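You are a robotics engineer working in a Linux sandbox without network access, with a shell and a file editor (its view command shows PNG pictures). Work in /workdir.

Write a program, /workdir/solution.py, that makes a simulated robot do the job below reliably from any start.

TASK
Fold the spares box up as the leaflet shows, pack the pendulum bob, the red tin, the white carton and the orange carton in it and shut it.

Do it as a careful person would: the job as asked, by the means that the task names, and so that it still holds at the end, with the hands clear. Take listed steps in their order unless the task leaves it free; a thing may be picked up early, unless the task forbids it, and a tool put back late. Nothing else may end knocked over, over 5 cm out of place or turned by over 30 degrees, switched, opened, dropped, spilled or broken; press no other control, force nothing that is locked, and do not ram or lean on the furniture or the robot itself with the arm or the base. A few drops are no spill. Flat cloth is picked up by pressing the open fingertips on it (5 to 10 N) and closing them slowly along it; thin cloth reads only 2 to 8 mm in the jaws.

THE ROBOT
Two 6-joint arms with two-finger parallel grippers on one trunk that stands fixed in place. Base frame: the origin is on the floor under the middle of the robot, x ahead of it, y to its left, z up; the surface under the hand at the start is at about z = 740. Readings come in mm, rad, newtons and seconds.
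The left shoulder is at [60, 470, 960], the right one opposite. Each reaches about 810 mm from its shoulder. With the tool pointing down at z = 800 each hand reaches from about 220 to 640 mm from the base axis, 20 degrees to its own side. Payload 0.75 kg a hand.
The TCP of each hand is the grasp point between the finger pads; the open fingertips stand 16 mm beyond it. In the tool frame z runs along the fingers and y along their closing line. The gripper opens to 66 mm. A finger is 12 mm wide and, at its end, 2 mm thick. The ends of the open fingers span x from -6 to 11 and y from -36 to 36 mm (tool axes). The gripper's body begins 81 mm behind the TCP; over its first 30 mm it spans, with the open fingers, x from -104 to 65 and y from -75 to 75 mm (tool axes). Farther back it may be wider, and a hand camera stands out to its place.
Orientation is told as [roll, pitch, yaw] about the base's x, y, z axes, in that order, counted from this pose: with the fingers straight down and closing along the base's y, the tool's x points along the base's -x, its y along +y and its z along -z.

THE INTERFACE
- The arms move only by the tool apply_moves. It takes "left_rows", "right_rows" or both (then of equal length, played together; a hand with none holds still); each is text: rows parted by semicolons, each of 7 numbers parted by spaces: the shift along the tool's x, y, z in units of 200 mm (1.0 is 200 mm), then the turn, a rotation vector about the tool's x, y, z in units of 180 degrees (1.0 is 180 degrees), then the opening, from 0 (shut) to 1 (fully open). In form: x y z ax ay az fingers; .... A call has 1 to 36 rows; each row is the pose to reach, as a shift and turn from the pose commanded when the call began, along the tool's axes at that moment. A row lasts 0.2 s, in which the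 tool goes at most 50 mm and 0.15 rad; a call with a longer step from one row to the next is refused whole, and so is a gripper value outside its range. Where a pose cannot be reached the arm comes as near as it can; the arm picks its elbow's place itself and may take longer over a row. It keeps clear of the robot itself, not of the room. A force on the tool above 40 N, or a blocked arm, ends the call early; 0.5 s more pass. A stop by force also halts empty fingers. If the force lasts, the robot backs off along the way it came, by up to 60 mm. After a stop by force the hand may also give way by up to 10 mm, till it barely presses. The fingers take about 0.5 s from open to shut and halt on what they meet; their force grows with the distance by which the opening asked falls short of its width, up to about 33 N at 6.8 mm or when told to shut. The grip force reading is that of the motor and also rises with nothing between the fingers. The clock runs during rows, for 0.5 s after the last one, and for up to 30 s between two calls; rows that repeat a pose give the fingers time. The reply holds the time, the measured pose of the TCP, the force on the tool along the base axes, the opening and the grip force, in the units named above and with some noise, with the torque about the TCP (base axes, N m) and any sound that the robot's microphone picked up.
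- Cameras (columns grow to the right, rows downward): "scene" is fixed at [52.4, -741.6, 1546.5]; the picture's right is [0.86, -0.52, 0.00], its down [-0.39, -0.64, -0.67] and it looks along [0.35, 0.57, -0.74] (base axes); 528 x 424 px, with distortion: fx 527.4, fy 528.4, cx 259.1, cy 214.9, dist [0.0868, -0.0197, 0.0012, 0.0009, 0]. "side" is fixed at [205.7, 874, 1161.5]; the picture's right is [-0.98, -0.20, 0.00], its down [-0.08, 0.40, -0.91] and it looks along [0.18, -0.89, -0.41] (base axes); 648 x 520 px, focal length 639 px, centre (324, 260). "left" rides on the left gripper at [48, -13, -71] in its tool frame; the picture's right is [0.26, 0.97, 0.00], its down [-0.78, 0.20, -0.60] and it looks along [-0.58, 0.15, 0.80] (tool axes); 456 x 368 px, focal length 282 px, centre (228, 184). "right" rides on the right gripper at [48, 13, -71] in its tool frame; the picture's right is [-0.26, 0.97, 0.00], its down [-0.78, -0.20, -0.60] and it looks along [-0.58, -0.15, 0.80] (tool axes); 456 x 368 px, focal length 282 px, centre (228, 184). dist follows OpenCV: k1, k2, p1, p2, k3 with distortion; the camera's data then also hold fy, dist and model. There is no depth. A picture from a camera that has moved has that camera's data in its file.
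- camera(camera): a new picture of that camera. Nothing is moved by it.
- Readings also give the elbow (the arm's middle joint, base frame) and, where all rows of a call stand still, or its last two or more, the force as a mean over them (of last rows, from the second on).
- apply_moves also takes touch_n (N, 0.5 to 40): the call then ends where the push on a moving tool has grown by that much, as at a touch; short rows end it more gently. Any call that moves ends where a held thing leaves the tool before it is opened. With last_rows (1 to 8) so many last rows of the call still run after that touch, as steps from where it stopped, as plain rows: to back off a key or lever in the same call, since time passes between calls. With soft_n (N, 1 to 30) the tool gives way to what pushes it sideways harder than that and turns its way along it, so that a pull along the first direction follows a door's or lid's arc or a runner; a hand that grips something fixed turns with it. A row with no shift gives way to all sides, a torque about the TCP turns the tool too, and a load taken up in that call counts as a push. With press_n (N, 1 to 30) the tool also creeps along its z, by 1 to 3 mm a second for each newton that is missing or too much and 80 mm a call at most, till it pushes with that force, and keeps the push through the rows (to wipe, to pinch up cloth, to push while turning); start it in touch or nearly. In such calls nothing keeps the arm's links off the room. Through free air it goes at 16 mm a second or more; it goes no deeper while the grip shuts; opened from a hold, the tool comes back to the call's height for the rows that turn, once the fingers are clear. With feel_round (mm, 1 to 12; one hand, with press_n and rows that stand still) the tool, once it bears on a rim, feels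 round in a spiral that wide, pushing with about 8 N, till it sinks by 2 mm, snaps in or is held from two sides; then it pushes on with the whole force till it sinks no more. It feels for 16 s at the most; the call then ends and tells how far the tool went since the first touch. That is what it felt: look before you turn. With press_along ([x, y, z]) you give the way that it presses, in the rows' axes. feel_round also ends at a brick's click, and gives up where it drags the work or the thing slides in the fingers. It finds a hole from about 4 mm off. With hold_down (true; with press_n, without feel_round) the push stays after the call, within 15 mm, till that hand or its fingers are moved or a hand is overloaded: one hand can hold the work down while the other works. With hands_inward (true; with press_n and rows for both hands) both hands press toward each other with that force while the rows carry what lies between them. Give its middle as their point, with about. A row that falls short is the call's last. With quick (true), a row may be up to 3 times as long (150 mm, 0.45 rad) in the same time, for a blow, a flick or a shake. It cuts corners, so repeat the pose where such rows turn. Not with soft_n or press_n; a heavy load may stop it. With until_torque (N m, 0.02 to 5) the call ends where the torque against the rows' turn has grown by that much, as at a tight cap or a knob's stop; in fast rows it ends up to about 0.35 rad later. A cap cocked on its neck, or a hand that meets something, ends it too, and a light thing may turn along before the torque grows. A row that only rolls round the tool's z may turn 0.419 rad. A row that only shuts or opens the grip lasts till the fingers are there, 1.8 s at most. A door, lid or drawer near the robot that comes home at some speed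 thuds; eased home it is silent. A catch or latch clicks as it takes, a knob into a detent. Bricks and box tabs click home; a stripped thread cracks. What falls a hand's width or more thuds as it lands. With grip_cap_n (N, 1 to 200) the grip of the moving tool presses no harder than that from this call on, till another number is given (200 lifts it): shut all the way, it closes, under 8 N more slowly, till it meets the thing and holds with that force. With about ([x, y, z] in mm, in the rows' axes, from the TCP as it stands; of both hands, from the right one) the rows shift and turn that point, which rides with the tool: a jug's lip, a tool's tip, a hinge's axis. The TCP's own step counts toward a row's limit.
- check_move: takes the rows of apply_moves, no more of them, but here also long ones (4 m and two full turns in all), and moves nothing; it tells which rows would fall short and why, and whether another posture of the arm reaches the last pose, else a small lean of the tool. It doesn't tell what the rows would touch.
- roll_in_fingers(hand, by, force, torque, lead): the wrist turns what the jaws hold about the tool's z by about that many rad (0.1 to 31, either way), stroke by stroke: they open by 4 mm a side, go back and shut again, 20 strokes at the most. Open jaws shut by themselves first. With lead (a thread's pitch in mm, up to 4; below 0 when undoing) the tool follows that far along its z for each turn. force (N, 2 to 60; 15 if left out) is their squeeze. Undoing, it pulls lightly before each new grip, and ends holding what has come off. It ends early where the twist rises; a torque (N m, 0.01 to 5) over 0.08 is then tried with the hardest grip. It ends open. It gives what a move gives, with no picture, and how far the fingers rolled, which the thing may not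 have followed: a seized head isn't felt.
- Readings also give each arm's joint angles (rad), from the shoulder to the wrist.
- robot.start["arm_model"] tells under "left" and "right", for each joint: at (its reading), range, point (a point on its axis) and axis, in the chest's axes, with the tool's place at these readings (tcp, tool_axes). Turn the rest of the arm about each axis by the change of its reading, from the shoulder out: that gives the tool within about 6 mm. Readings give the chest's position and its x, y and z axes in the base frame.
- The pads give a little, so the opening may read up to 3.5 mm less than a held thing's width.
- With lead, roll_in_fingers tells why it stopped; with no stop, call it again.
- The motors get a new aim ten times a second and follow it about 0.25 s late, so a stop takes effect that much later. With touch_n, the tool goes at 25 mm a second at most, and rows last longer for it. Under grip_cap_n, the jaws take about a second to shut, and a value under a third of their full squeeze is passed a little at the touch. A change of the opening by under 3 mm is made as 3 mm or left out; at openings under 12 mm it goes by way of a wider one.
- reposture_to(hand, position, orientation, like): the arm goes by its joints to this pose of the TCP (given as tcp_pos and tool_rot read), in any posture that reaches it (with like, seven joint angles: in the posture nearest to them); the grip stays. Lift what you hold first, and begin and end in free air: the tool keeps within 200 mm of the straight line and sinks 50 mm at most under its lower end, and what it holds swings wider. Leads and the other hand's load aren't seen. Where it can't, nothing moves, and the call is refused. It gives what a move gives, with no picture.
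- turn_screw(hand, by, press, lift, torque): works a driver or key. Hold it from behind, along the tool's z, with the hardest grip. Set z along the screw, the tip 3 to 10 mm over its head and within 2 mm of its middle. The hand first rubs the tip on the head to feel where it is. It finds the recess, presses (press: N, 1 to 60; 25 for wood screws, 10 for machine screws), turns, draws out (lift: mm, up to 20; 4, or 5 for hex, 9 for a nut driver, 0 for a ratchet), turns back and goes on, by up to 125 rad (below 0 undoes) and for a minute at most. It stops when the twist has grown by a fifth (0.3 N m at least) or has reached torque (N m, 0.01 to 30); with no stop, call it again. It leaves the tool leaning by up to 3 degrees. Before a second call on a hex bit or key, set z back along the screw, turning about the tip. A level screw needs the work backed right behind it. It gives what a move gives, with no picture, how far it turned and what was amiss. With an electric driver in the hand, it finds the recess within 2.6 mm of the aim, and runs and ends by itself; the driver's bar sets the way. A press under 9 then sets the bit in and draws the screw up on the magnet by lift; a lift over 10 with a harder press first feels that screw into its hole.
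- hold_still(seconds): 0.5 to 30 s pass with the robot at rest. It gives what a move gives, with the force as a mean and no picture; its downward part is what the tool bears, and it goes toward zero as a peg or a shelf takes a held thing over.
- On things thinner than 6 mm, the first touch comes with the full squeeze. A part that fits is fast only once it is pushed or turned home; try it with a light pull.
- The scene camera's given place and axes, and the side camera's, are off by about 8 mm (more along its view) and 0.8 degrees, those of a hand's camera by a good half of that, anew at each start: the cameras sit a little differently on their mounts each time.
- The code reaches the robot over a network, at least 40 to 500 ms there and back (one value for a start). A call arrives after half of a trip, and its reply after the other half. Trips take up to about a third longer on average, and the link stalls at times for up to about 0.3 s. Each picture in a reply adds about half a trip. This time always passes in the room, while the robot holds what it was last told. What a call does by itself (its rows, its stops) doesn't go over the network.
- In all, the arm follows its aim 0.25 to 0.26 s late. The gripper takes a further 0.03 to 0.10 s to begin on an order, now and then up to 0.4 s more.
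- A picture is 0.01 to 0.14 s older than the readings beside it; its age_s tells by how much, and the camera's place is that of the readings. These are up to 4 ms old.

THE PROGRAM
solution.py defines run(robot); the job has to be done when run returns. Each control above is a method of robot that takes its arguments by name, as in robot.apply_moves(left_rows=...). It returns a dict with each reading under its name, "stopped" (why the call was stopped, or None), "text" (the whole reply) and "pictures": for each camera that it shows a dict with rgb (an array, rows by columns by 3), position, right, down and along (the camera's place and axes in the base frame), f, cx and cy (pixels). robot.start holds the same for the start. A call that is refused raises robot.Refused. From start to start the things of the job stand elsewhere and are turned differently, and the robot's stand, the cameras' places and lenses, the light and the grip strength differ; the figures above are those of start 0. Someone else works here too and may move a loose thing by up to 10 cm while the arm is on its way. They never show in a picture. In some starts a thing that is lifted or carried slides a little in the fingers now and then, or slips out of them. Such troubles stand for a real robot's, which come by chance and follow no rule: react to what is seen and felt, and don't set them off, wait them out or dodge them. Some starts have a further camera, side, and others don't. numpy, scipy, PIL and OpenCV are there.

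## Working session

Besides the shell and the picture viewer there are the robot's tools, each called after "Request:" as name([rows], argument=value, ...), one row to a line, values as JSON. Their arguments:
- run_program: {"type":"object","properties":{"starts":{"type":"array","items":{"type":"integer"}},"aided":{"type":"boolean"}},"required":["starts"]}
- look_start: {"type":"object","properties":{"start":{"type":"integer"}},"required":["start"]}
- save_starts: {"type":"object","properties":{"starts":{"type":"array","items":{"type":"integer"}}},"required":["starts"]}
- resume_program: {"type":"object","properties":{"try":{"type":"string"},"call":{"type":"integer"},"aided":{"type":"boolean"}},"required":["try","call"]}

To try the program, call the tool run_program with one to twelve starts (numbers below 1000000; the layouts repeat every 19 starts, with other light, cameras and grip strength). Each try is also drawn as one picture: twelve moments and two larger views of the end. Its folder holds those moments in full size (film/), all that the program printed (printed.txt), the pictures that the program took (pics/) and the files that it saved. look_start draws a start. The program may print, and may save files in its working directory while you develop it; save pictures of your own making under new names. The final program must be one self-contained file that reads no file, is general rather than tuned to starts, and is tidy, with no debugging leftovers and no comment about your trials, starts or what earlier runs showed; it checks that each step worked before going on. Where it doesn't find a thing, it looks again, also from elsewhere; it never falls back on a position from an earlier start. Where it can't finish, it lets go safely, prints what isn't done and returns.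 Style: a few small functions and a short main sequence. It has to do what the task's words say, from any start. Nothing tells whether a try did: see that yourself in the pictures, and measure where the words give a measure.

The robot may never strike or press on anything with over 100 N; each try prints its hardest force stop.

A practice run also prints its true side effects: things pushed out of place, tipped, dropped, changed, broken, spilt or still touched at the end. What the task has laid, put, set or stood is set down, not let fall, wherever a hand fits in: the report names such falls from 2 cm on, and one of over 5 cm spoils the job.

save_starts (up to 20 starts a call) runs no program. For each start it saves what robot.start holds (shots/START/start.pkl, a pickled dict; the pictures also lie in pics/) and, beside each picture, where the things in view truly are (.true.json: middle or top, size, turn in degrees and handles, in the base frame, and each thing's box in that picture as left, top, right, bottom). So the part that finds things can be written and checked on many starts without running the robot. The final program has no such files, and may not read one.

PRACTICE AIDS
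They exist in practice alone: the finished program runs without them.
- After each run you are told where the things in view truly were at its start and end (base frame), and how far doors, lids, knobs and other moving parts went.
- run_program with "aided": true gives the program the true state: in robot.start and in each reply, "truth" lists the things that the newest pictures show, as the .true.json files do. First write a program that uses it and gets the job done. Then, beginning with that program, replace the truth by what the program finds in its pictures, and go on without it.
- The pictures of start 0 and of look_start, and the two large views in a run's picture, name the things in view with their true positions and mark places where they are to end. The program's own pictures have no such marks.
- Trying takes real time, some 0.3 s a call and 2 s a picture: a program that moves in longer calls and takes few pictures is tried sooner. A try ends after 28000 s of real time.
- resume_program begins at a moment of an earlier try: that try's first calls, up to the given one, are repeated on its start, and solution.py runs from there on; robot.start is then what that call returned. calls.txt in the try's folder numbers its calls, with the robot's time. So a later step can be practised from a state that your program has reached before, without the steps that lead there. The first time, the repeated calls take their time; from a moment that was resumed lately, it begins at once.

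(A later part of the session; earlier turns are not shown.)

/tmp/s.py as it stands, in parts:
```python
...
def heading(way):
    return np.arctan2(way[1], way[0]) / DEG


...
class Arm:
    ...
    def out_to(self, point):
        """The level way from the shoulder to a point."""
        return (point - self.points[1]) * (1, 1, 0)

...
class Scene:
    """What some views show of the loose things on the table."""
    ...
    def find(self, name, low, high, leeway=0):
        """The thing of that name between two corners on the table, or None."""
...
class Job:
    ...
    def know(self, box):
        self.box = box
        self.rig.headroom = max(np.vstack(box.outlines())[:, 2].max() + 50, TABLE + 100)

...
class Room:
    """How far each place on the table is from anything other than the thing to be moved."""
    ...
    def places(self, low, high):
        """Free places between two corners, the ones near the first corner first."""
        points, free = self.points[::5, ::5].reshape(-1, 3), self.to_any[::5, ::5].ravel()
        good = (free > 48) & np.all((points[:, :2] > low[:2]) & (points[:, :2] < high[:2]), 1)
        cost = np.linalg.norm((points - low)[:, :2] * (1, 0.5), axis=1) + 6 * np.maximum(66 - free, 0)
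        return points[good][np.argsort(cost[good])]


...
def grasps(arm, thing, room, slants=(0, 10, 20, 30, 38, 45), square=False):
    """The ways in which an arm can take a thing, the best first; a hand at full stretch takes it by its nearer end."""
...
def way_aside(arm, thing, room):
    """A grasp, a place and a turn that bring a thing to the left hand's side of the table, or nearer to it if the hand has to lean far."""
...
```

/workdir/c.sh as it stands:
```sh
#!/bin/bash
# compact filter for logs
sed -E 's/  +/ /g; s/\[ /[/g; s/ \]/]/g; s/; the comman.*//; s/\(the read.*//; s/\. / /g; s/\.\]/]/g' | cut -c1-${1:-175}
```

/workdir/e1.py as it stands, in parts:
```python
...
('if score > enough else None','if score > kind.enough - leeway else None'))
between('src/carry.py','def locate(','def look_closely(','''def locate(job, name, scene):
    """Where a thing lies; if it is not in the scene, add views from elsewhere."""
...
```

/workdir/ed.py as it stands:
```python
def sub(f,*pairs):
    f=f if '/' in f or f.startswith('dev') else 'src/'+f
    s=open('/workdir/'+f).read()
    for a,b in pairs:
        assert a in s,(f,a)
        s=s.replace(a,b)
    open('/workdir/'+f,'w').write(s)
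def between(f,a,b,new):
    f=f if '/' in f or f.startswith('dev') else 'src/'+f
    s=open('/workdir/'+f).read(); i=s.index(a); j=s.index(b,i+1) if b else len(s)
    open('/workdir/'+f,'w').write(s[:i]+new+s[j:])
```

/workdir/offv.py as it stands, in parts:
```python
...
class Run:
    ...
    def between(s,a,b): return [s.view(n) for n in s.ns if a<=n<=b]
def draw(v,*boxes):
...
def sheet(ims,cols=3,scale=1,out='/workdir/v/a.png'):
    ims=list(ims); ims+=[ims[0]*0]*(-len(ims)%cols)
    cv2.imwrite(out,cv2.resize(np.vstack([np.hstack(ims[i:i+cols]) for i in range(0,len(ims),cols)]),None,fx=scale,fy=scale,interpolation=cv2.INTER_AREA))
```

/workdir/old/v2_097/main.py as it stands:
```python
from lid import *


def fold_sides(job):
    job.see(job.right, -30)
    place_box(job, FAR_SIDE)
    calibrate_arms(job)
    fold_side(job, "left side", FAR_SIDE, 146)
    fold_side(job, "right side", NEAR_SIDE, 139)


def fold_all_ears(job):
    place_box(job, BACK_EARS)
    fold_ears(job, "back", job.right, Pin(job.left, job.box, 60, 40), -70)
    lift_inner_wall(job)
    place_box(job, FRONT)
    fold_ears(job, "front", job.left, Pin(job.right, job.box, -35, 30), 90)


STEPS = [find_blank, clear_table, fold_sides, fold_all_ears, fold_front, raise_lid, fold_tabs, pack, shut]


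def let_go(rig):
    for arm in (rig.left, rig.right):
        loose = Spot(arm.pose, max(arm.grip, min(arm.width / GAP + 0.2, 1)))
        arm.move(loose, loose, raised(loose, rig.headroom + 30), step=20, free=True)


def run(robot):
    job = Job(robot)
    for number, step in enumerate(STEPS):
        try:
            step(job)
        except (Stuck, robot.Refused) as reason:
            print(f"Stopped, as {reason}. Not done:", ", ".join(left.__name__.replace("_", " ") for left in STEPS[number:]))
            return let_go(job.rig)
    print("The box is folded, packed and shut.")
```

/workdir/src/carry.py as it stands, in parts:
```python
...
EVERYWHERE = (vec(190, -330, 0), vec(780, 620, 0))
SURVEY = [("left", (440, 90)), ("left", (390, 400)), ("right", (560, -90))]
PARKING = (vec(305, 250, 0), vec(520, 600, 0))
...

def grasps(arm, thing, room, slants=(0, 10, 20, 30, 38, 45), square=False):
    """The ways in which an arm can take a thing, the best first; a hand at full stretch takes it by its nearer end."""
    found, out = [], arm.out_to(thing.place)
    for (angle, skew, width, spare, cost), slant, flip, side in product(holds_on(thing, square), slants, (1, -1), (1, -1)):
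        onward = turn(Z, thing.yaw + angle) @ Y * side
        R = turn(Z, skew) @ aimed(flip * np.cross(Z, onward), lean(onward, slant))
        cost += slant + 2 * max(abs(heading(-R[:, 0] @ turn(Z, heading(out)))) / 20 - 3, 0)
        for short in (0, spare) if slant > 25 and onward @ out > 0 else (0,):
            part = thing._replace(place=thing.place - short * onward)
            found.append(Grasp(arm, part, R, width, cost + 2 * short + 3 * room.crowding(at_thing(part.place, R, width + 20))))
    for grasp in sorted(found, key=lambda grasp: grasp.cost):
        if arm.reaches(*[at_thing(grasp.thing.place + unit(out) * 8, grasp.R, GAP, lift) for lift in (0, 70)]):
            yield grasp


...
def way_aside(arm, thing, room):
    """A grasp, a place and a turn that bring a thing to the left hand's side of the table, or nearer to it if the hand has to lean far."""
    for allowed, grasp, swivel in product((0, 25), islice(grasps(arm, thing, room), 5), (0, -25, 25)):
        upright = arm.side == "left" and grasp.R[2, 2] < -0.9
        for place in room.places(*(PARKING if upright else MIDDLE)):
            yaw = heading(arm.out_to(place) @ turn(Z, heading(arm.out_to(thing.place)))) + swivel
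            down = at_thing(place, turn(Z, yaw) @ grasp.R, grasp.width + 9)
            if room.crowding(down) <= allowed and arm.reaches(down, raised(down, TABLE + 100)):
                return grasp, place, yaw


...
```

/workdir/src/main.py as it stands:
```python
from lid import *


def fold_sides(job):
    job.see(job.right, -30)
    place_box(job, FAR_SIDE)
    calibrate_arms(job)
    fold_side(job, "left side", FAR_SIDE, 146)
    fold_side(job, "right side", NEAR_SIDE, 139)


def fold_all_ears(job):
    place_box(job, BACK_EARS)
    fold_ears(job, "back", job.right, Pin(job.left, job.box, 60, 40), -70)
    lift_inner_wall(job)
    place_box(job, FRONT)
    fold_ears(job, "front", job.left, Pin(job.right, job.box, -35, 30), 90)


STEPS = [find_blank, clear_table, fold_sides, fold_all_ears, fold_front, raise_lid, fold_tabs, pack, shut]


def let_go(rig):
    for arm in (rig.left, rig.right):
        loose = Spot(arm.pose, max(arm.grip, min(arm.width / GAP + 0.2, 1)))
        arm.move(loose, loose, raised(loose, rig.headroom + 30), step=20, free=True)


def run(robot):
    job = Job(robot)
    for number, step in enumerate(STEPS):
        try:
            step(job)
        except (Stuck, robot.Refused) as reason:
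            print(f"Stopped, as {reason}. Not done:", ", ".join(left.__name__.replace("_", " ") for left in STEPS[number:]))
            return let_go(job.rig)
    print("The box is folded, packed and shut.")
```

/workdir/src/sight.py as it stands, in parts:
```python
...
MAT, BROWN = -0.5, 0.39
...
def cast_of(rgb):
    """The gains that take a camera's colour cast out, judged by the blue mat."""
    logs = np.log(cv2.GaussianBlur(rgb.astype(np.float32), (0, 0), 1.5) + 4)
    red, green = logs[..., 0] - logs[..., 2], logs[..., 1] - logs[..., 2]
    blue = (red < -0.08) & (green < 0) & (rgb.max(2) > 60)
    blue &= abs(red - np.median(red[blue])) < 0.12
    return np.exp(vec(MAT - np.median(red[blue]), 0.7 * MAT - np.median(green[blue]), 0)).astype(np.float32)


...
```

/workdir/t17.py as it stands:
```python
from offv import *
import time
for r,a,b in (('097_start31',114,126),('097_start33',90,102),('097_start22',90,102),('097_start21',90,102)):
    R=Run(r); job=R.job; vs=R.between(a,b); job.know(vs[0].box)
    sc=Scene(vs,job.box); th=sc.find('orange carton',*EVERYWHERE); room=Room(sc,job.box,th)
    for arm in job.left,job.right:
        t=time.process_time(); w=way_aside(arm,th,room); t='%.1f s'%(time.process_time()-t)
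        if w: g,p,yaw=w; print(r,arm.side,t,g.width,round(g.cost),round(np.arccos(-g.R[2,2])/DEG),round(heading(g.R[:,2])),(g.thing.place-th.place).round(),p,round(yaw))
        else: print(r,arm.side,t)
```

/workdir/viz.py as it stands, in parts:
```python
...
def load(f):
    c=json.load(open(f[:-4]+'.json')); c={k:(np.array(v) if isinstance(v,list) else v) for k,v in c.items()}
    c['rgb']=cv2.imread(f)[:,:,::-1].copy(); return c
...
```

View /workdir/v/a.png

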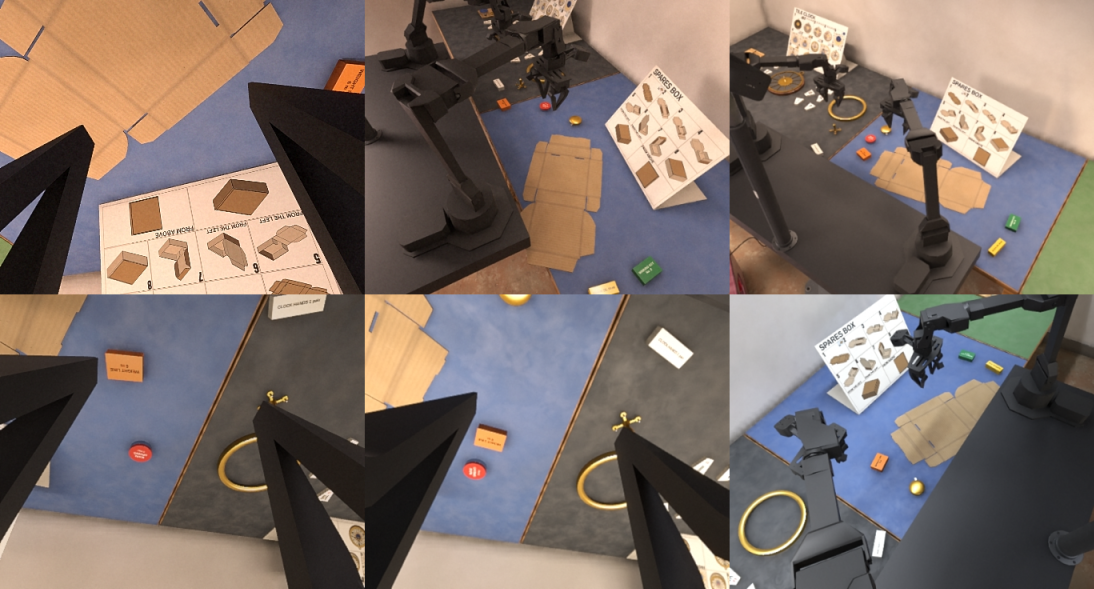

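```bash
cd /workdir && python3 - <<'E'
from ed import *
sub('sight.py',("""    blue = (red < -0.08) & (green < 0) & (rgb.max(2) > 60)
    blue &= abs(red - np.median(red[blue])) < 0.12
""","""    blueness = np.where((green < 0) & (rgb.max(2) > 60), -red, -1)
    blue = abs(blueness - np.percentile(blueness, 96)) < 0.1
"""))
E
cat > t21.py <<'E'
from offv import *
def cast2(rgb):
    logs = np.log(cv2.GaussianBlur(rgb.astype(np.float32), (0, 0), 1.5) + 4)
    red, green = logs[..., 0] - logs[..., 2], logs[..., 1] - logs[..., 2]
    blue = (red < -0.08) & (green < 0) & (rgb.max(2) > 60)
    blue &= abs(red - np.median(red[blue])) < 0.12
    return np.median(red[blue]),np.median(green[blue]),blue.mean()
fs=sorted(glob.glob('shots/*/start.pkl'))+sorted(glob.glob('runs/09[5-8]*/start.pkl'))
out=[]
for f in fs:
    st=pickle.load(open(f,'rb'))
    for k in ('left','right','scene'):
        if 'pictures' not in st or k not in st['pictures']: continue
        rgb=st['pictures'][k]['rgb']; g=np.log(cast_of(rgb)); r,gr,n=cast2(rgb)
        out.append((MAT-g[0]-r,n))
        if abs(MAT-g[0]-r)>0.02 or n<0.08: print(f,k,'new %.2f old %.2f %.2f share %.3f'%(MAT-g[0],r,gr,n))
out=np.array(out); np.set_printoptions(precision=3); print(len(out),np.percentile(out,[0,5,50,95,100],axis=0))
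E
python3 t21.py; cat runs/098_start48/log.txt | ./c.sh
```

```text
shots/18/start.pkl scene new -0.55 old -0.45 -0.30 share 0.033
runs/098_start45/start.pkl scene new -0.54 old -0.16 -0.12 share 0.025
runs/098_start55/start.pkl left new -0.57 old -0.15 -0.09 share 0.321
213 [[-0.423  0.025]
 [-0.003  0.118]
 [-0.001  0.21 ]
 [-0.     0.316]
 [-0.     0.399]]
41 cal 14 0.6 G [-0.8 0 0] -0.4
== find_blank done at call 41, 66 s, real 113 s cpu 20
54 find red tin [494 -27] 0.58 [-0.1 -1.3] dyaw 58
54 find white carton [357 230] 0.70 [-0.1 -3.4] dyaw -2
59 find white carton [356 228] 0.77 [-1.1 -5.4] dyaw 0
59 aside white carton left [356 228] -> [330 270] lean 0 w30 cost 0
78 find red tin [494 -27] 0.60 [-0.1 -1.3] dyaw 58
78 find white carton [331 272] 0.74 [-0.5 -3.6] dyaw 0
83 aside orange carton left [324 71] -> [310 390] lean 0 w45 cost 37
102 find red tin [493 -27] 0.60 [-1.1 -1.3] dyaw 58
102 find orange carton [324 380] 0.71 [-3.3 -5.6] dyaw 0
107 find red tin [493 -29] 0.86 [-1.1 -3.3] dyaw 58
107 aside red tin left [493 -29] -> [330 150] lean 30 w52 cost 30
126 find orange carton [325 381] 0.70 [-2.3 -4.6] dyaw 0
131 find red tin [331 146] 0.85 [-0.5 -3.6] dyaw 34
131 aside red tin left [331 146] -> [410 310] lean 0 w52 cost 0
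150 find red tin [413 304] 0.67 [2.2 -10] dyaw 9
150 find orange carton [324 381] 0.71 [-3.3 -4.6] dyaw 0
STUCK in clear_table 150 the pendulum bob is out of reach
```

```bash
cd /workdir && cat > t23.py <<'E'
from offv import *
import time
R=Run('098_start48'); job=R.job; vs=R.between(138,150); job.know(vs[0].box); print([v.n for v in vs])
sc=Scene(vs,job.box); th=sc.find('pendulum bob',*EVERYWHERE); room=Room(sc,job.box,th); print(th, job.box.T[:2,3],heading(job.box.T[:3,0]))
for arm in job.left,job.right:
    print(arm.side,np.linalg.norm(arm.out_to(th.place)))
    for g in islice(grasps(arm,th,room),8): print(g.width,round(g.cost),round(np.arccos(-g.R[2,2])/DEG),round(heading(g.R[:,2])),(g.thing.place-th.place).round())
    print(way_aside(arm,th,room))
print(room.places(*MIDDLE))
im=np.uint8(np.clip(room.to_any*3,0,255)); im2=np.uint8(np.clip(room.to_things*3,0,255))
cv2.imwrite('v/a.png',cv2.resize(np.vstack([im.T[::-1,::-1],im2.T[::-1,::-1]]),None,fx=3,fy=3))
E
python3 t23.py
```

```text
[139, 141, 143, 145, 148, 150]
Thing(name='pendulum bob', place=array([ 576., -165.,  740.]), yaw=np.int64(280)) [ 400.2 -394. ] -35.44982021121189
left 818.1696951122059
None
right 599.1774778811366
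55 12 10 85 [0. 0. 0.]
55 15 10 100 [0. 0. 0.]
55 16 10 70 [0. 0. 0.]
55 18 10 85 [0. 0. 0.]
55 21 20 100 [0. 0. 0.]
55 22 20 85 [0. 0. 0.]
55 24 10 55 [0. 0. 0.]
55 24 10 70 [0. 0. 0.]
None
[[330. 150. 740.]
 [350. 150. 740.]
 [350. 170. 740.]
 [330. 170. 740.]
 [310. 170. 740.]
 [370. 150. 740.]
 [370. 170. 740.]
 [310. 150. 740.]
 [330. 130. 740.]
 [370. 190. 740.]]
```

View /workdir/v/a.png

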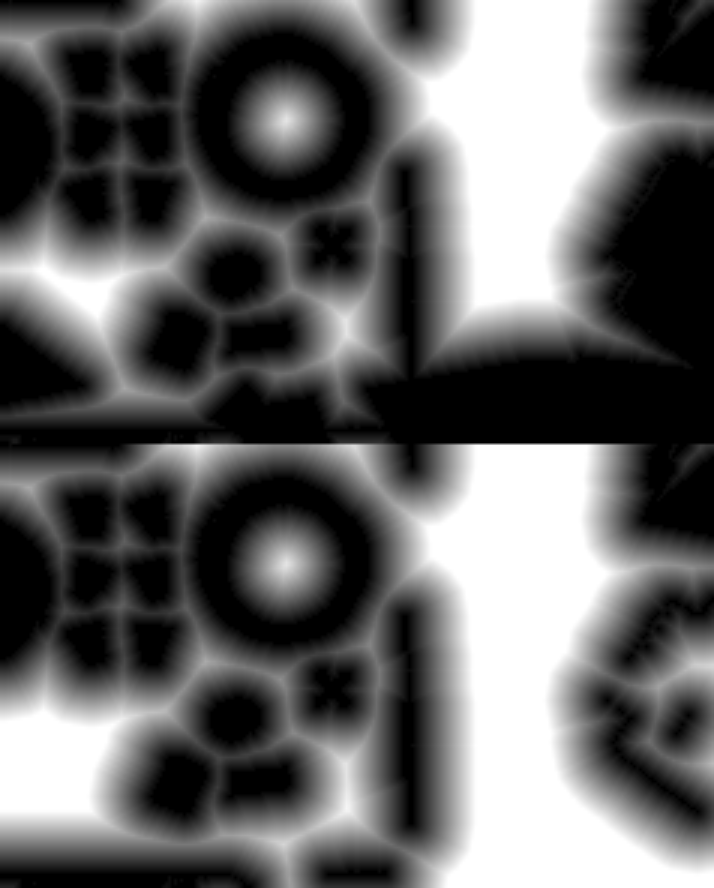

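```bash
cd /workdir && python3 - <<'E'
from ed import *
sub('carry.py',('("right", (560, -90))]','("right", (560, -90)), ("right", (330, 0))]'),
("""def grasps(arm, thing, room, slants=(0, 10, 20, 30, 38, 45), square=False):""","""def grasps(arm, thing, room, slants, square=False):"""),
("""    for allowed, grasp, swivel in product((0, 25), islice(grasps(arm, thing, room), 5), (0, -25, 25)):
""","""    choice = [grasp for slant in (0, 10, 20, 30, 38, 45) for grasp in islice(grasps(arm, thing, room, (slant,)), 3)]
    for allowed, grasp, swivel in product((0, 25), sorted(choice, key=lambda grasp: grasp.cost)[:12], (0, -25, 25)):
"""))
E
sed -i 's/islice(grasps(arm,th,room),8)/[]/; s/print(way_aside(arm,th,room))/t=time.process_time(); w=way_aside(arm,th,room); print(w and (w[0].cost,w[1:]),time.process_time()-t)/' t23.py; python3 t23.py | head -8; python3 t17.py
for s in 46 47; do sed -n '/clear_table done/,$p' runs/098_start$s/log.txt | ./c.sh 120; done
```

```text
[139, 141, 143, 145, 148, 150]
Thing(name='pendulum bob', place=array([ 576., -165.,  740.]), yaw=np.int64(280)) [ 400.2 -394. ] -35.44982021121189
left 818.1696951122059
None 2.345430908
right 599.1774778811366
(np.float64(49.50367921873096), (array([330., 130., 740.]), np.float64(60.19635897606107))) 2.879540283
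[[330. 150. 740.]
 [350. 150. 740.]
097_start31 left 1.6 s 45 101 45 -43 [-14.   4.   0.] [370.  30. 740.] -37
097_start31 right 1.6 s
097_start33 left 1.6 s
097_start33 right 1.1 s 45 96 30 26 [0. 0. 0.] [310. 130. 740.] 27
097_start22 left 1.3 s 45 115 38 -12 [-13.  -4.   0.] [370. 110. 740.] 8
097_start22 right 1.5 s
097_start21 left 1.2 s 60 75 30 -15 [0. 0. 0.] [450.  50. 740.] -20
097_start21 right 1.6 s
== clear_table done at call 285, 625 s, real 474 s cpu 64
290 see [0.2 1.1 0.1] n342 m0.0% box 399 -339 29 |
299 see [34.5 25.5 -15.7] n25 m11.2% box 335 -224 18 |
299 see LOST [-1 -0.2 0.3] n220 m0.2% box 335 -224 18 |
309 see [35.2 26.4 -16] n23 m11.3% box 329 -213 18 |
309 see LOST [-1.6 -0.5 0.7] n226 m0.1% box 329 -213 18 |
317 see [36 26.3 -16.2] n27 m11.1% box 328 -213 18 |
317 see LOST [-0.6 -0.1 0.3] n231 m0.1% box 328 -213 18 |
325 see [35.2 25.5 -15.6] n28 m10.6% box 327 -212 17 |
325 see LOST [-0.6 -0.8 0.6] n226 m0.1% box 327 -212 17 |
335 see [33.5 25.2 -15.2] n30 m10.5% box 333 -208 16 |
335 see LOST [-1.4 -1.2 0.9] n229 m0.1% box 333 -208 16 |
343 see [34.3 25.2 -14.9] n24 m10.2% box 333 -207 15 |
343 see LOST [-0.5 0 0.7] n223 m0.2% box 333 -207 15 |
STUCK in fold_sides 343 the box could not be slid into reach
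== clear_table done at call 150, 367 s, real 325 s cpu 50
154 see [0 -0.2 0] n378 m0.2% box 470 -302 -14 |
163 see [0.7 1.1 -0.1] n291 m0.1% box 383 -178 -6 |
172 see [-0.3 2.4 -0.5] n267 m0.1% box 371 -172 -5 |
206 cal 14 1.3 G [-3.7 1.1 0] -0.1
212 see [-0.2 -0.2 0.1] n263 m0.0% box 371 -172 -5 |
228 see [0.2 -0.4 0.4] n244 m0.1% box 366 -170 -8 | LS=5
247 see [-0 -0.5 0.1] n240 m0.0% box 363 -167 -10 | LS=15(-3)
265 see [0.2 -0.6 0.4] n244 m0.0% box 360 -166 -12 | LS=18
277 see [0.6 0.4 0.6] n252 m0.0% box 355 -165 -15 | LS=82
285 see [1 0.7 0.2] n286 m0.0% box 377 -167 -15 | LS=82
293 see [0.5 -0.9 -0.1] n263 m0.1% box 383 -170 -14 | LS=82
301 see [0.7 0.5 -0.1] n297 m0.0% box 389 -169 -13 | LS=82
309 see [0.9 -0 -0.2] n301 m0.0% box 389 -169 -13 | LS=82
317 see [0.4 0.5 0] n303 m0.0% box 389 -169 -13 | LS=82
325 see [0.4 -0.1 -0.2] n304 m0.0% box 390 -168 -13 | LS=82
STUCK in fold_sides 325 the box could not be slid into reach
```

```bash
cd /workdir && for d in runs/09[678]_*; do n=${d##*start}; echo "L$((n%19)) $(basename $d) $(sed -n '/clear_table done/,/fold_sides done/p' $d/log.txt | grep -v ' see .* m[0-9][0-9]\.' | grep -oE 'box [-0-9 ]+\| ?(LS=[0-9]+)?' | sed 's/box //; s/ | */ /' | uniq | head -8 | tr '\n' ';')"; done | sort -V | cut -c1-170; python3 - <<'E'
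import json,glob
for n in range(19):
    for f in glob.glob(f'/workdir/shots/*/'):
        s=int(f.split('/')[-2])
        if s%19==n:
            T={}
            for j in glob.glob(f+'**/*.true.json',recursive=True):
                d=json.load(open(j)); d=d['things'] if isinstance(d,dict) and 'things' in d else d
                for t in d: T[t['name']]=t
            b=T['spares box']; l=[t for k,t in T.items() if 'leaflet' in k and ('spares' in k or 'box' in k)] or [t for k,t in T.items() if 'leaflet' in k]
            print(n,[round(x) for x in b['centre'][:2]],round((b['yaw']+360)%360-180),[(t['name'],[round(x) for x in t['centre'][:2]],round(t['yaw'])) for t in l][:1]); break
E
```

```text
L0 096_start19 402 -218 12 ;360 -177 1 ;356 -177 -1 LS=12;355 -177 -2 LS=24;351 -178 -5 LS=83;382 -169 -4 LS=83;385 -169 -3 ;386 -169 -3 ;
L1 096_start20 
L1 097_start20 284 -177 -10 ;352 -169 -13 ;363 -168 -4 ;359 -168 -7 LS=10;357 -167 -8 LS=21;353 -167 -11 LS=83;380 -172 -9 LS=83;382 -171 -9 LS=83;
L2 096_start21 
L2 097_start21 366 -196 -35 ;373 -170 -6 ;370 -170 -8 LS=10;368 -169 -10 LS=20;365 -169 -11 LS=83;389 -170 -11 LS=83;389 -169 -11 LS=83;390 -169 -11 LS=83;
L3 096_start22 389 -165 -15 ;371 -165 -6 ;368 -166 -8 LS=11;367 -166 -8 LS=22;365 -165 -9 LS=84;380 -169 -6 LS=84;383 -168 -5 ;385 -168 -5 ;
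L3 097_start22 390 -164 -16 ;370 -161 -6 ;366 -161 -8 LS=10;364 -161 -9 LS=22;362 -161 -10 LS=84;382 -168 -7 LS=84;383 -168 -7 LS=84;385 -167 -6 ;
L4 096_start23 392 -188 -14 ;364 -164 -6 ;361 -164 -8 LS=11;359 -164 -9 LS=21;356 -164 -11 LS=84;377 -171 -9 LS=84;377 -170 -9 LS=84;377 -171 -9 LS=84;
L4 098_start42 392 -188 -14 ;360 -169 -4 ;359 -169 -4 ;356 -169 -6 LS=10;353 -169 -8 LS=16;350 -169 -10 LS=84;378 -171 -8 LS=84;380 -170 -7 ;
L5 096_start24 405 -245 -20 ;373 -175 -4 ;373 -176 -4 ;369 -176 -7 LS=11;366 -175 -8 LS=23;359 -175 -12 LS=82;387 -172 -9 LS=82;390 -170 -9 LS=82;
L6 096_start25 322 -224 -8 ;356 -182 -6 ;357 -182 -6 ;355 -182 -6 LS=10;354 -181 -7 LS=21;351 -180 -8 LS=84;377 -173 -6 LS=84;379 -172 -6 ;
L6 098_start44 322 -224 -7 ;355 -182 -6 ;351 -182 -8 LS=10;349 -181 -9 LS=20;345 -180 -12 LS=84;380 -173 -9 LS=83;380 -172 -9 LS=83;383 -172 -7 ;
L7 096_start26 
L7 098_start45 303 -229 -23 ;360 -181 -2 ;359 -181 -2 ;356 -181 -4 LS=11;353 -179 -5 LS=23;351 -180 -7 LS=83;382 -171 -7 LS=83;383 -169 -6 ;
L8 096_start27 
L8 098_start46 399 -339 29 ;335 -224 18 ;329 -213 18 ;328 -213 18 ;327 -212 17 ;333 -208 16 ;333 -207 15 ;
L9 096_start28 
L9 098_start47 470 -302 -14 ;383 -178 -6 ;371 -172 -5 ;366 -170 -8 LS=5;363 -167 -10 LS=15;360 -166 -12 LS=18;355 -165 -15 LS=82;377 -167 -15 LS=82;
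L10 097_start29 401 -394 -35 ;374 -187 -3 ;364 -169 -3 ;361 -168 -5 LS=9;360 -168 -5 LS=20;358 -169 -7 LS=84;381 -169 -6 LS=84;384 -169 -5 ;
L10 098_start48 
L11 097_start30 325 -242 2 ;354 -183 -1 ;360 -170 -2 ;356 -168 -4 ;351 -168 -7 LS=9;350 -167 -8 LS=19;347 -167 -10 LS=82;376 -168 -8 LS=82;
L12 097_start31 
L12 098_start50 488 -257 -10 ;373 -179 -3 ;360 -173 -3 ;356 -172 -5 LS=9;353 -172 -7 LS=19;350 -172 -9 LS=83;376 -171 -6 LS=83;379 -170 -5 ;
L13 098_start51 408 -295 -12 ;372 -181 -1 ;372 -171 -2 ;368 -170 -4 LS=10;366 -170 -5 LS=20;363 -171 -8 LS=83;387 -168 -6 LS=83;389 -168 -6 ;
L14 097_start33 
L14 098_start52 365 -130 -9 ;365 -162 -8 ;366 -167 -7 ;368 -168 -6 ;369 -169 -6 ;367 -168 -7 LS=12;365 -168 -8 LS=23;363 -168 -10 LS=83;
L15 098_start53 400 -251 -26 ;366 -177 -5 ;363 -177 -7 LS=3;360 -175 -8 LS=13;359 -174 -9 LS=23;356 -175 -10 LS=83;382 -175 -8 LS=83;384 -175 -7 ;
L16 097_start35 394 -163 12 ;362 -171 -1 ;359 -171 -3 LS=10;359 -171 -3 LS=21;357 -171 -4 LS=84;380 -168 -4 LS=84;380 -169 -4 LS=84;381 -167 -3 ;
L17 098_start55 
L18 097_start37 360 -235 -23 ;356 -180 -1 ;360 -169 -2 ;357 -168 -4 LS=9;355 -168 -5 LS=20;352 -168 -7 LS=83;382 -169 -6 LS=83;382 -170 -6 LS=83;
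L18 098_start56 360 -235 -23 ;363 -179 -3 ;361 -179 -4 LS=10;359 -179 -6 LS=20;357 -180 -7 LS=83;381 -170 -5 LS=83;382 -171 -5 LS=83;384 -170 -5 ;
0 [402, -218] 12 []
1 [284, -177] -10 []
2 [366, -196] -35 []
3 [390, -164] -16 []
4 [392, -188] -14 []
5 [405, -245] -20 []
6 [322, -224] -8 []
7 [303, -228] -23 []
8 [399, -339] 29 []
9 [470, -302] -14 []
10 [401, -394] -35 []
11 [325, -242] 2 []
12 [488, -257] -10 []
13 [408, -295] -12 []
14 [365, -130] -9 []
15 [400, -251] -26 []
16 [394, -163] 12 []
17 [430, -334] -25 []
18 [360, -235] -23 [('spares box leaflet', [632, -272], -93)]
```

```bash
cd /workdir && ls runs/098_start46/film | head -20; cat > t20.py <<'E'
from offv import *
r=Run('098_start46')
vs=r.between(288,310)
ims=[draw(v,v.true) for v in vs[:6]]
for f in sorted(glob.glob(r.dir+'/film/*'))[-3:]: ims.append(cv2.resize(cv2.imread(f),(456,368)))
sheet(ims,3,1)
E
python3 t20.py; sed -n '286,300p' runs/098_start46/calls.txt | cut -c1-150
```

```text
00_0s.png
01_20s.png
02_53s.png
03_103s.png
04_133s.png
05_173s.png
06_226s.png
07_284s.png
08_362s.png
09_500s.png
10_629s.png
11_751s.png
286 629.2 s apply_moves
287 631.9 s apply_moves
288 632.0 s camera
289 635.1 s apply_moves
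290 635.2 s camera
291 637.9 s apply_moves
292 640.0 s apply_moves
293 644.6 s apply_moves
294 647.3 s apply_moves
295 649.5 s apply_moves
296 652.1 s apply_moves
297 652.2 s camera
298 655.4 s apply_moves
299 655.5 s camera
300 659.5 s apply_moves
```

View /workdir/v/a.png

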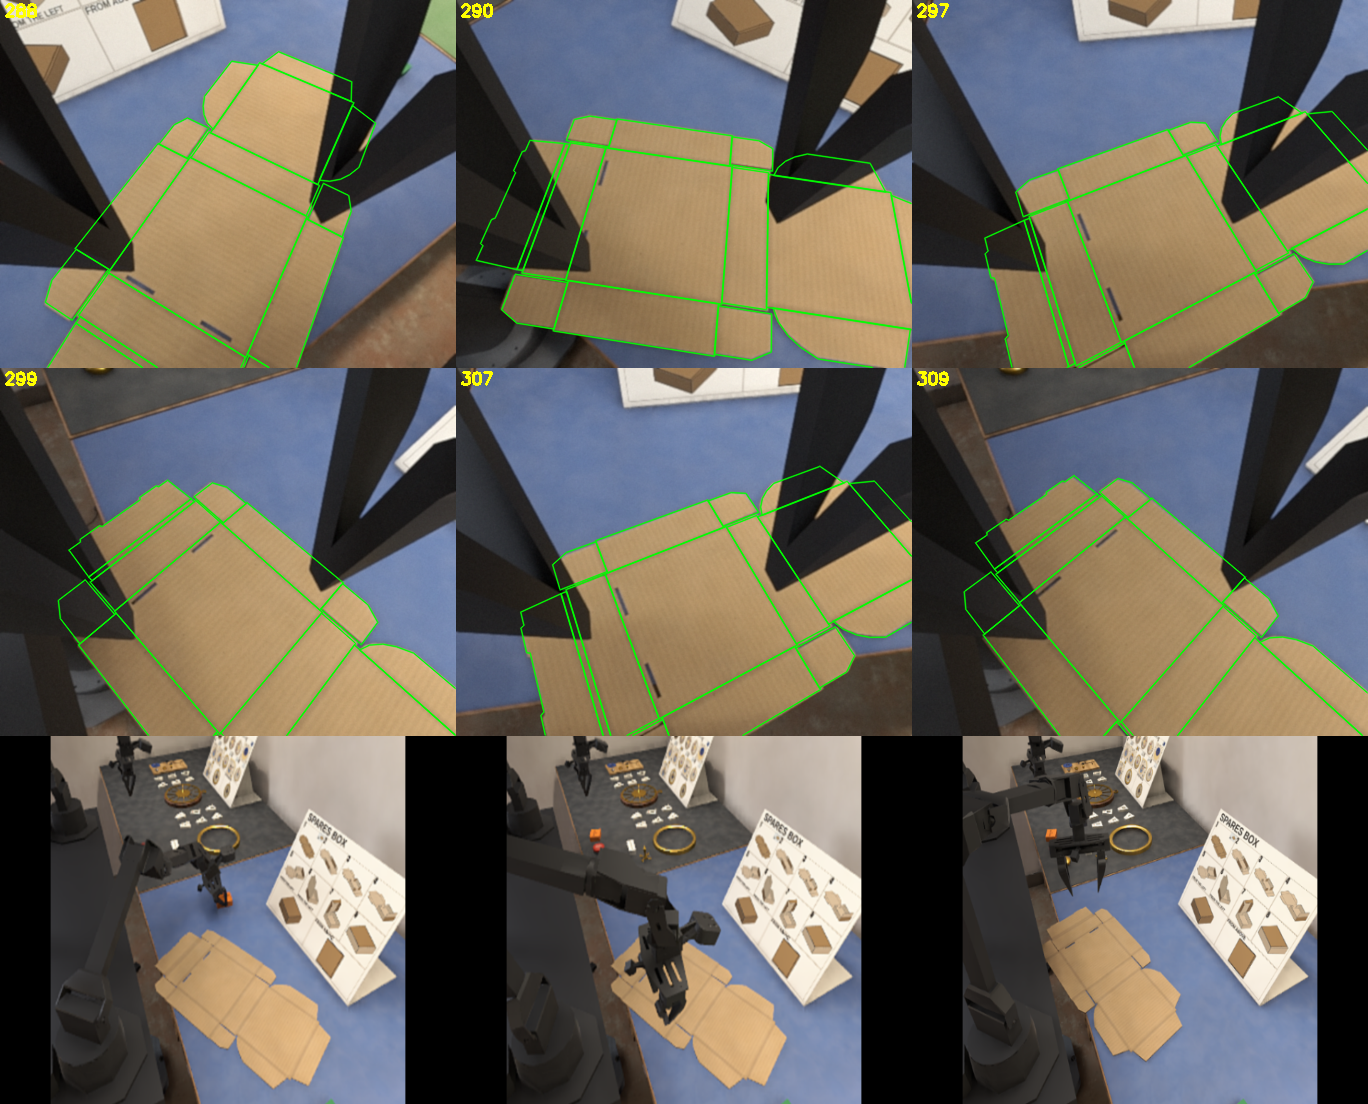

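```bash
cd /workdir && sed -n '/fold_all_ears done/,$p' runs/098_start44/log.txt | ./c.sh 150 | tail -32; for d in runs/09[78]_*; do grep -q 'fold_front done' $d/log.txt && echo "$(basename $d) $(grep -E 'click|fold_front done|raise_lid done|fold_tabs done' $d/log.txt | sed -E 's/!! ([0-9]+).*/click\1/; s/== (.*) done at call ([0-9]+).*/\1@\2/' | xargs) $(sed -n '1,/fold_front done/p' $d/log.txt | grep ' see ' | tail -1 | sed 's/.*|//')"; done
```

```text
501 see [-2.6 -0 0.4] n339 m0.4% box 366 -24 -2 | F=38(+4) I=14(-8) RS=78 LS=83 RF=77 LF=83
504 narrow [-0.3 126.2 29.9] [-0.3 117.6 35] [-7 6 5] g 8.4 0.4 box 366 -27 -2 | F=39 I=14 RS=78 LS=83 RF=77 LF=83
506 flat [0.1 138.4 -0] [0.1 130.1 4.8] [-3 4 15] g 8.0 3.2 box 366 -28 -2 | F=3 T=15 I=34 RS=78 LS=83 RF=77 LF=83
508 clamp [-0 138.2 0.5] [-0 132.8 3.6] [1 -2 4] g 4.6 28.8 box 366 -26 -2 | T=27 I=32 RS=78 LS=83 RF=77 LF=83
510 bent [-0.8 134.9 5.2] [-0.8 131.1 2.8] [-9 13 14] g 2.9 23.4 box 366 -25 -2 | T=106 I=21 RS=78 LS=83 RF=77 LF=83
517 see [-1.2 0.2 0.5] n490 m0.0% box 365 -31 -2 | F=13(-3) T=63(+6) I=13 RS=78 LS=83 RF=77 LF=83(+3)
524 see [-0.6 0.9 0.4] n467 m0.0% box 365 -31 -2 | F=13(-3) T=63(+6) I~13(-3) RS=78 LS=83 RF=77 LF=83(+3)
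528 trued [105.1 53 26.6] [104 51.9 26.6] [25 -20 -4] g 0.0 21.1 box 364 -30 -1 | F=12 T=63 I=13 RS=78 LS=91 RF=77 LF=83
534 see [-0.5 1.3 0.3] n481 m0.1% box 364 -30 -1 | F=13(-3) T=63(+7) I~13(-3) RS=78 LS=84 RF=77 LF=83(+4)
538 trued [-99.7 44.1 29.8] [-101.2 43.4 29.8] [-12 16 3] g 0.0 24.9 box 364 -30 -1 | F=8 T=63 I=13 RS=90 LS=84 RF=77 LF=83
544 see [-0.5 0.8 0.3] n504 m0.1% box 364 -30 -1 | F=13(-3) T=63(+8) I~13(-3) RS=83 LS=84 RF=77 LF=83(+4)
549 stood [6.9 89.5 34.7] [2.2 47.3 67.6] [-6 10 6] g 52.1 1.3 box 365 -30 -1 | F=86 T=60 I=18 RS=81 LS=83 RF=96 LF=91
551 roll [4.1 92.4 27.8] [1.6 48.3 46.6] [-5 8 5] g 46.4 1.5 box 365 -30 -1 | F=84 T=82 I=26 RS=89 LS=88 RF=91 LF=89
553 roll [1.9 90.7 30.4] [0.7 49.3 40] [-7 9 6] g 40.9 0.6 box 365 -30 -1 | F=84 T=88 I=28 RS=90 LS=90 RF=89 LF=89
555 roll [0.9 90 32.6] [0.6 51.1 35.2] [-6 12 6] g 37.4 1.4 box 365 -30 -1 | F=85 T=86 I=39 RS=90 LS=90 RF=89 LF=89
557 roll [0.7 89.2 30.8] [0.8 54 30.6] [-7 12 6] g 33.6 0.6 box 365 -30 -1 | F=88 T=96 I=36 RS=90 LS=90 RF=90 LF=90
559 roll [1 88.4 26.8] [1 56.8 26.7] [3 -6 6] g 30.0 0.4 box 365 -30 -1 | F=90 T=98 I=41 RS=90 LS=90 RF=90 LF=90
561 roll [2 87.4 25.5] [2.1 62 25.4] [2 -4 9] g 23.8 3.8 box 365 -30 -1 | F=90 T=98 I=51 RS=90 LS=90 RF=90 LF=90
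563 roll [1.8 87.3 23.2] [1.9 62.1 23.2] [3 -2 9] g 23.6 3.6 box 365 -30 -1 | F=90 T=98 I=54 RS=90 LS=90 RF=90 LF=90
565 low [2.5 87.2 10.5] [2.6 58.8 10.7] [0 0 8] g 26.8 2.6 box 365 -30 -1 | F=90 T=98 I=58 RS=90 LS=90 RF=90 LF=90
567 squeeze [2.6 86.7 11.7] [2.5 76.7 11.8] [11 -17 -4] g 8.4 28.0 box 365 -30 -1 | F=90 T=72 I=109 RS=88 LS=88 RF=90 LF=90
569 release [-0.1 99.6 11.9] [0 59 11.8] [-9 12 2] g 39.0 0.1 box 365 -30 -1 | F=90 T=70 I=108 RS=88 LS=88 RF=90 LF=90
576 see [-2.5 1.4 0.7] n541 m0.2% box 365 -30 -1 | F=90 T=70(+11) I=108(-10) RS=88 LS=88 RF=90(-6) LF=90(-3)
579 home [20.4 81.3 54] [-19.8 81.1 54] [5 -6 22] g 38.6 0.1 box 365 -30 -1 | F=90 T=70 I=108 RS=88 LS=88 RF=90 LF=90
583 home [20.7 82.5 53.7] [-19.7 82.3 53.6] [4 -5 26] g 38.8 0.7 box 365 -30 -1 | F=90 T=70 I=108 RS=88 LS=88 RF=90 LF=90
587 home [19.6 82.9 53.6] [-20.6 82.9 53.6] [5 -6 24] g 38.6 0.4 box 364 -30 -1 | F=90 T=70 I=107 RS=88 LS=88 RF=90 LF=90
== fold_front done at call 588, 1227 s, real 929 s cpu 72
598 see [-2.1 1.4 0.7] n405 m0.2% box 370 -90 -2 | F~90 RB=77 LB=78
606 see [-2.3 1.7 0.5] n415 m0.1% box 367 -99 -2 | F~90 RB=77 LB=78
616 see [0.1 0.4 0.1] n399 m0.0% box 363 -62 -2 | F~84(+7) RB=78 LB=79(-3) B=26 LID=13
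== raise_lid done at call 616, 1297 s, real 972 s cpu 74
STUCK in fold_tabs 621 the front wall could not be gripped
097_start20 fold_front@535 click555 raise_lid@562 fold_tabs@621  F=90 T=70(+11) I=109(-11) RS=89 LS=89 RF=90(-5) LF=90(-3)
097_start21 fold_front@567 click588 raise_lid@595 fold_tabs@654  F=90 T=70(+10) I=108(-10) RS=88 LS=88 RF=90(-6) LF=90(-4)
097_start22 fold_front@541 click563 raise_lid@570 fold_tabs@629  F=90 T=70(+10) I=108(-10) RS=88 LS=88 RF=90(-6) LF=90(-5)
097_start30 fold_front@559 raise_lid@587 click616 fold_tabs@646  F=90 T=70(+10) I=109(-11) RS=88 LS=88 RF=90(-6) LF=90(-4)
097_start35 fold_front@500 raise_lid@527 click530 fold_tabs@586  F=90 T=70(+10) I=108(-10) RS=89 LS=89 RF=90(-6) LF=90(-5)
097_start37 click570 fold_front@582 raise_lid@609 fold_tabs@668  F=90 T=81 I=98 RS=89 LS=89 RF=90(-5) LF=90(-5)
098_start42 click530 fold_front@532 raise_lid@587 fold_tabs@646  F=90 T=80 I=99 RS=89 LS=89 RF=90(-6) LF=90(-5)
098_start44 fold_front@588 raise_lid@616  F=90 T=70(+11) I=108(-10) RS=88 LS=88 RF=90(-6) LF=90(-3)
098_start45 click539 fold_front@541 raise_lid@561 fold_tabs@620  F=90 T=79 I=100 RS=89 LS=89 RF=90(-5) LF=90(-5)
098_start50 click546 fold_front@558 raise_lid@585 fold_tabs@644  F=90 T=80 I=98 RS=89 LS=89 RF=90(-5) LF=90(-4)
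098_start51 fold_front@599 raise_lid@626 fold_tabs@685  F=90 T=80 I=99 RS=89 LS=89(-3) RF=90(-7) LF=90(-4)
098_start52 click527 fold_front@539  F=90 T=80 I=99 RS=89 LS=89 RF=90(-6) LF=90(-3)
098_start53 click601 fold_front@613 raise_lid@641 fold_tabs@700  F=90 T=80 I=99 RS=89(-3) LS=89 RF=90(-6) LF=90(-4)
098_start56 click532 fold_front@544 raise_lid@574 fold_tabs@633  F=90 T=80 I=99 RS=89 LS=89 RF=90(-6) LF=90(-4)
```

```bash
cd /workdir && sed -n '/fold_front done/,$p' runs/098_start52/log.txt | ./c.sh 150 | tail -22; for d in runs/09[78]_*; do grep -q 'raise_lid done' $d/log.txt && echo "$(basename $d) $(sed -n '/fold_front done/,/raise_lid done/p' $d/log.txt | grep -E 'tipped|STOP| see .*B=' | ./c.sh 130 | tail -2 | tr '\n' ';')"; done; grep -o '"spares box back wall"[^}]*}' -r runs/098_start52/pics/*.json 2>/dev/null | tail -2
```

```text
== fold_front done at call 539, 1169 s, real 869 s cpu 73
548 see [-1.9 0.8 0.2] n455 m0.1% box 375 -87 0 | F~89 RB=76 LB=78
556 see [-1.7 1.2 -0.2] n380 m0.0% box 373 -97 0 | F~89 RB=76 LB=78
566 see [-1.1 -0.6 -0.2] n518 m0.0% box 371 -100 0 | F~90 RB=76 LB=78 B=3(+5) LID=17(-7)
576 see [-1.3 -0.8 0.7] n467 m0.0% box 368 -100 -1 | F~90 RB=76 LB=78 B=5(+3) LID=17(-3)
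586 see [-2.5 -0.3 0.7] n424 m0.1% box 367 -101 -1 | F~90(-4) RB=76 LB=78 B=8(+3) LID=17(-4)
STUCK in raise_lid 586 the lid could not be raised
097_start20 552 see [-1.3 0.3 0.4] n398 m0.1% box 367 -96 -2 | F~90 RB=77 LB=77;562 see [-0.7 -0 0.4] n434 m0.0% box 366 -95 -2 | F~90 RB=79 LB=78(-3) B=20(+3) LID=15(-5);
097_start21 585 see [-1.5 -1.4 0.2] n430 m0.1% box 371 -92 -1 | F~90 RB=76 LB=78;595 see [-2.2 -0.9 0.2] n478 m0.0% box 367 -94 -1 | F~90 RB=78 LB=79 B=18(+3) LID=15(-4);
097_start22 560 see [-1.2 0.1 -0.3] n428 m0.0% box 370 -96 -1 | F~90 RB=77 LB=79(-3);570 see [0 0.3 0.4] n471 m0.0% box 368 -96 -2 | F~90 RB=80(-3) LB=80(-4) B=23 LID=13;
097_start30 577 see [-0.3 -0.5 -0.1] n428 m0.0% box 364 -95 -2 | F~90 RB=76(+3) LB=80;587 see [-0.4 -0.2 0.1] n447 m0.1% box 362 -93 -2 | F~90 RB=79 LB=81 B=22 LID=14(-3);
097_start35 517 see [-0.2 -0.4 -0.1] n411 m0.0% box 368 -92 -1 | F~90 RB=77 LB=79;527 see [-0.4 -0.1 0.3] n481 m0.0% box 368 -92 -1 | F~90 RB=80(-3) LB=80(-3) B=23 LID=12(-3);
097_start37 599 see [-0.1 -0.8 -0] n395 m0.0% box 368 -91 -1 | F~89 RB=78 LB=77;609 see [0.3 -0.4 0.2] n380 m0.0% box 366 -91 -1 | F~90 RB=80 LB=80(-4) B=22 LID=15(-4);
098_start42 577 see [0.1 -0.1 0.1] n470 m0.0% box 361 -95 -2 | F~90 RB=76 LB=78 B=5 LID=18(-3);587 see [-0.3 0.3 -0.1] n464 m0.1% box 360 -92 -2 | F~90 RB=79 LB=79(-3) B=21 LID=18;
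098_start44 606 see [-2.3 1.7 0.5] n415 m0.1% box 367 -99 -2 | F~90 RB=77 LB=78;616 see [0.1 0.4 0.1] n399 m0.0% box 363 -62 -2 | F~84(+7) RB=78 LB=79(-3) B=26 LID=13;
098_start45 551 see [-0.7 0.1 0.2] n407 m0.1% box 373 -92 -1 | F~89 RB=78 LB=77;561 see [0.1 0.4 0.3] n425 m0.1% box 373 -91 -1 | F~90 RB=79 LB=78(-3) B=18 LID=16(-3);
098_start50 575 see [-2 -0.3 -0.2] n367 m0.0% box 365 -97 -3 | F~89 RB=77 LB=78;585 see [-1.1 -1.2 0.1] n343 m0.0% box 362 -95 -3 | F~90 RB=79 LB=80(-4) B=20 LID=15;
098_start51 !! 620 STOP row 2 (right hand): the force on the tool passed its limit (array([363., -175., 938]), array([1., -0., 11]), [2.016, 1;626 see [-1.6 -0.5 0.5] n533 m0.1% box 370 -99 0 | F~90 RB=77 LB=80 B=16 LID=20(-3);
098_start53 631 see [-0.1 -0.4 0.2] n436 m0.1% box 370 -103 -3 | F~89 RB=78 LB=78;641 see [-1.5 -0.5 -0.1] n453 m0.1% box 367 -106 -2 | F~90 RB=80 LB=80 B=21 LID=15;
098_start56 564 see [-0.9 -0.5 0.5] n420 m0.0% box 367 -90 -1 | F~90 RB=78 LB=77 B=4(+5) LID=16(-6);574 see [-1.1 -1.4 0.2] n334 m0.1% box 365 -91 -1 | F~90 RB=78 LB=78 B=19 LID=17;
```

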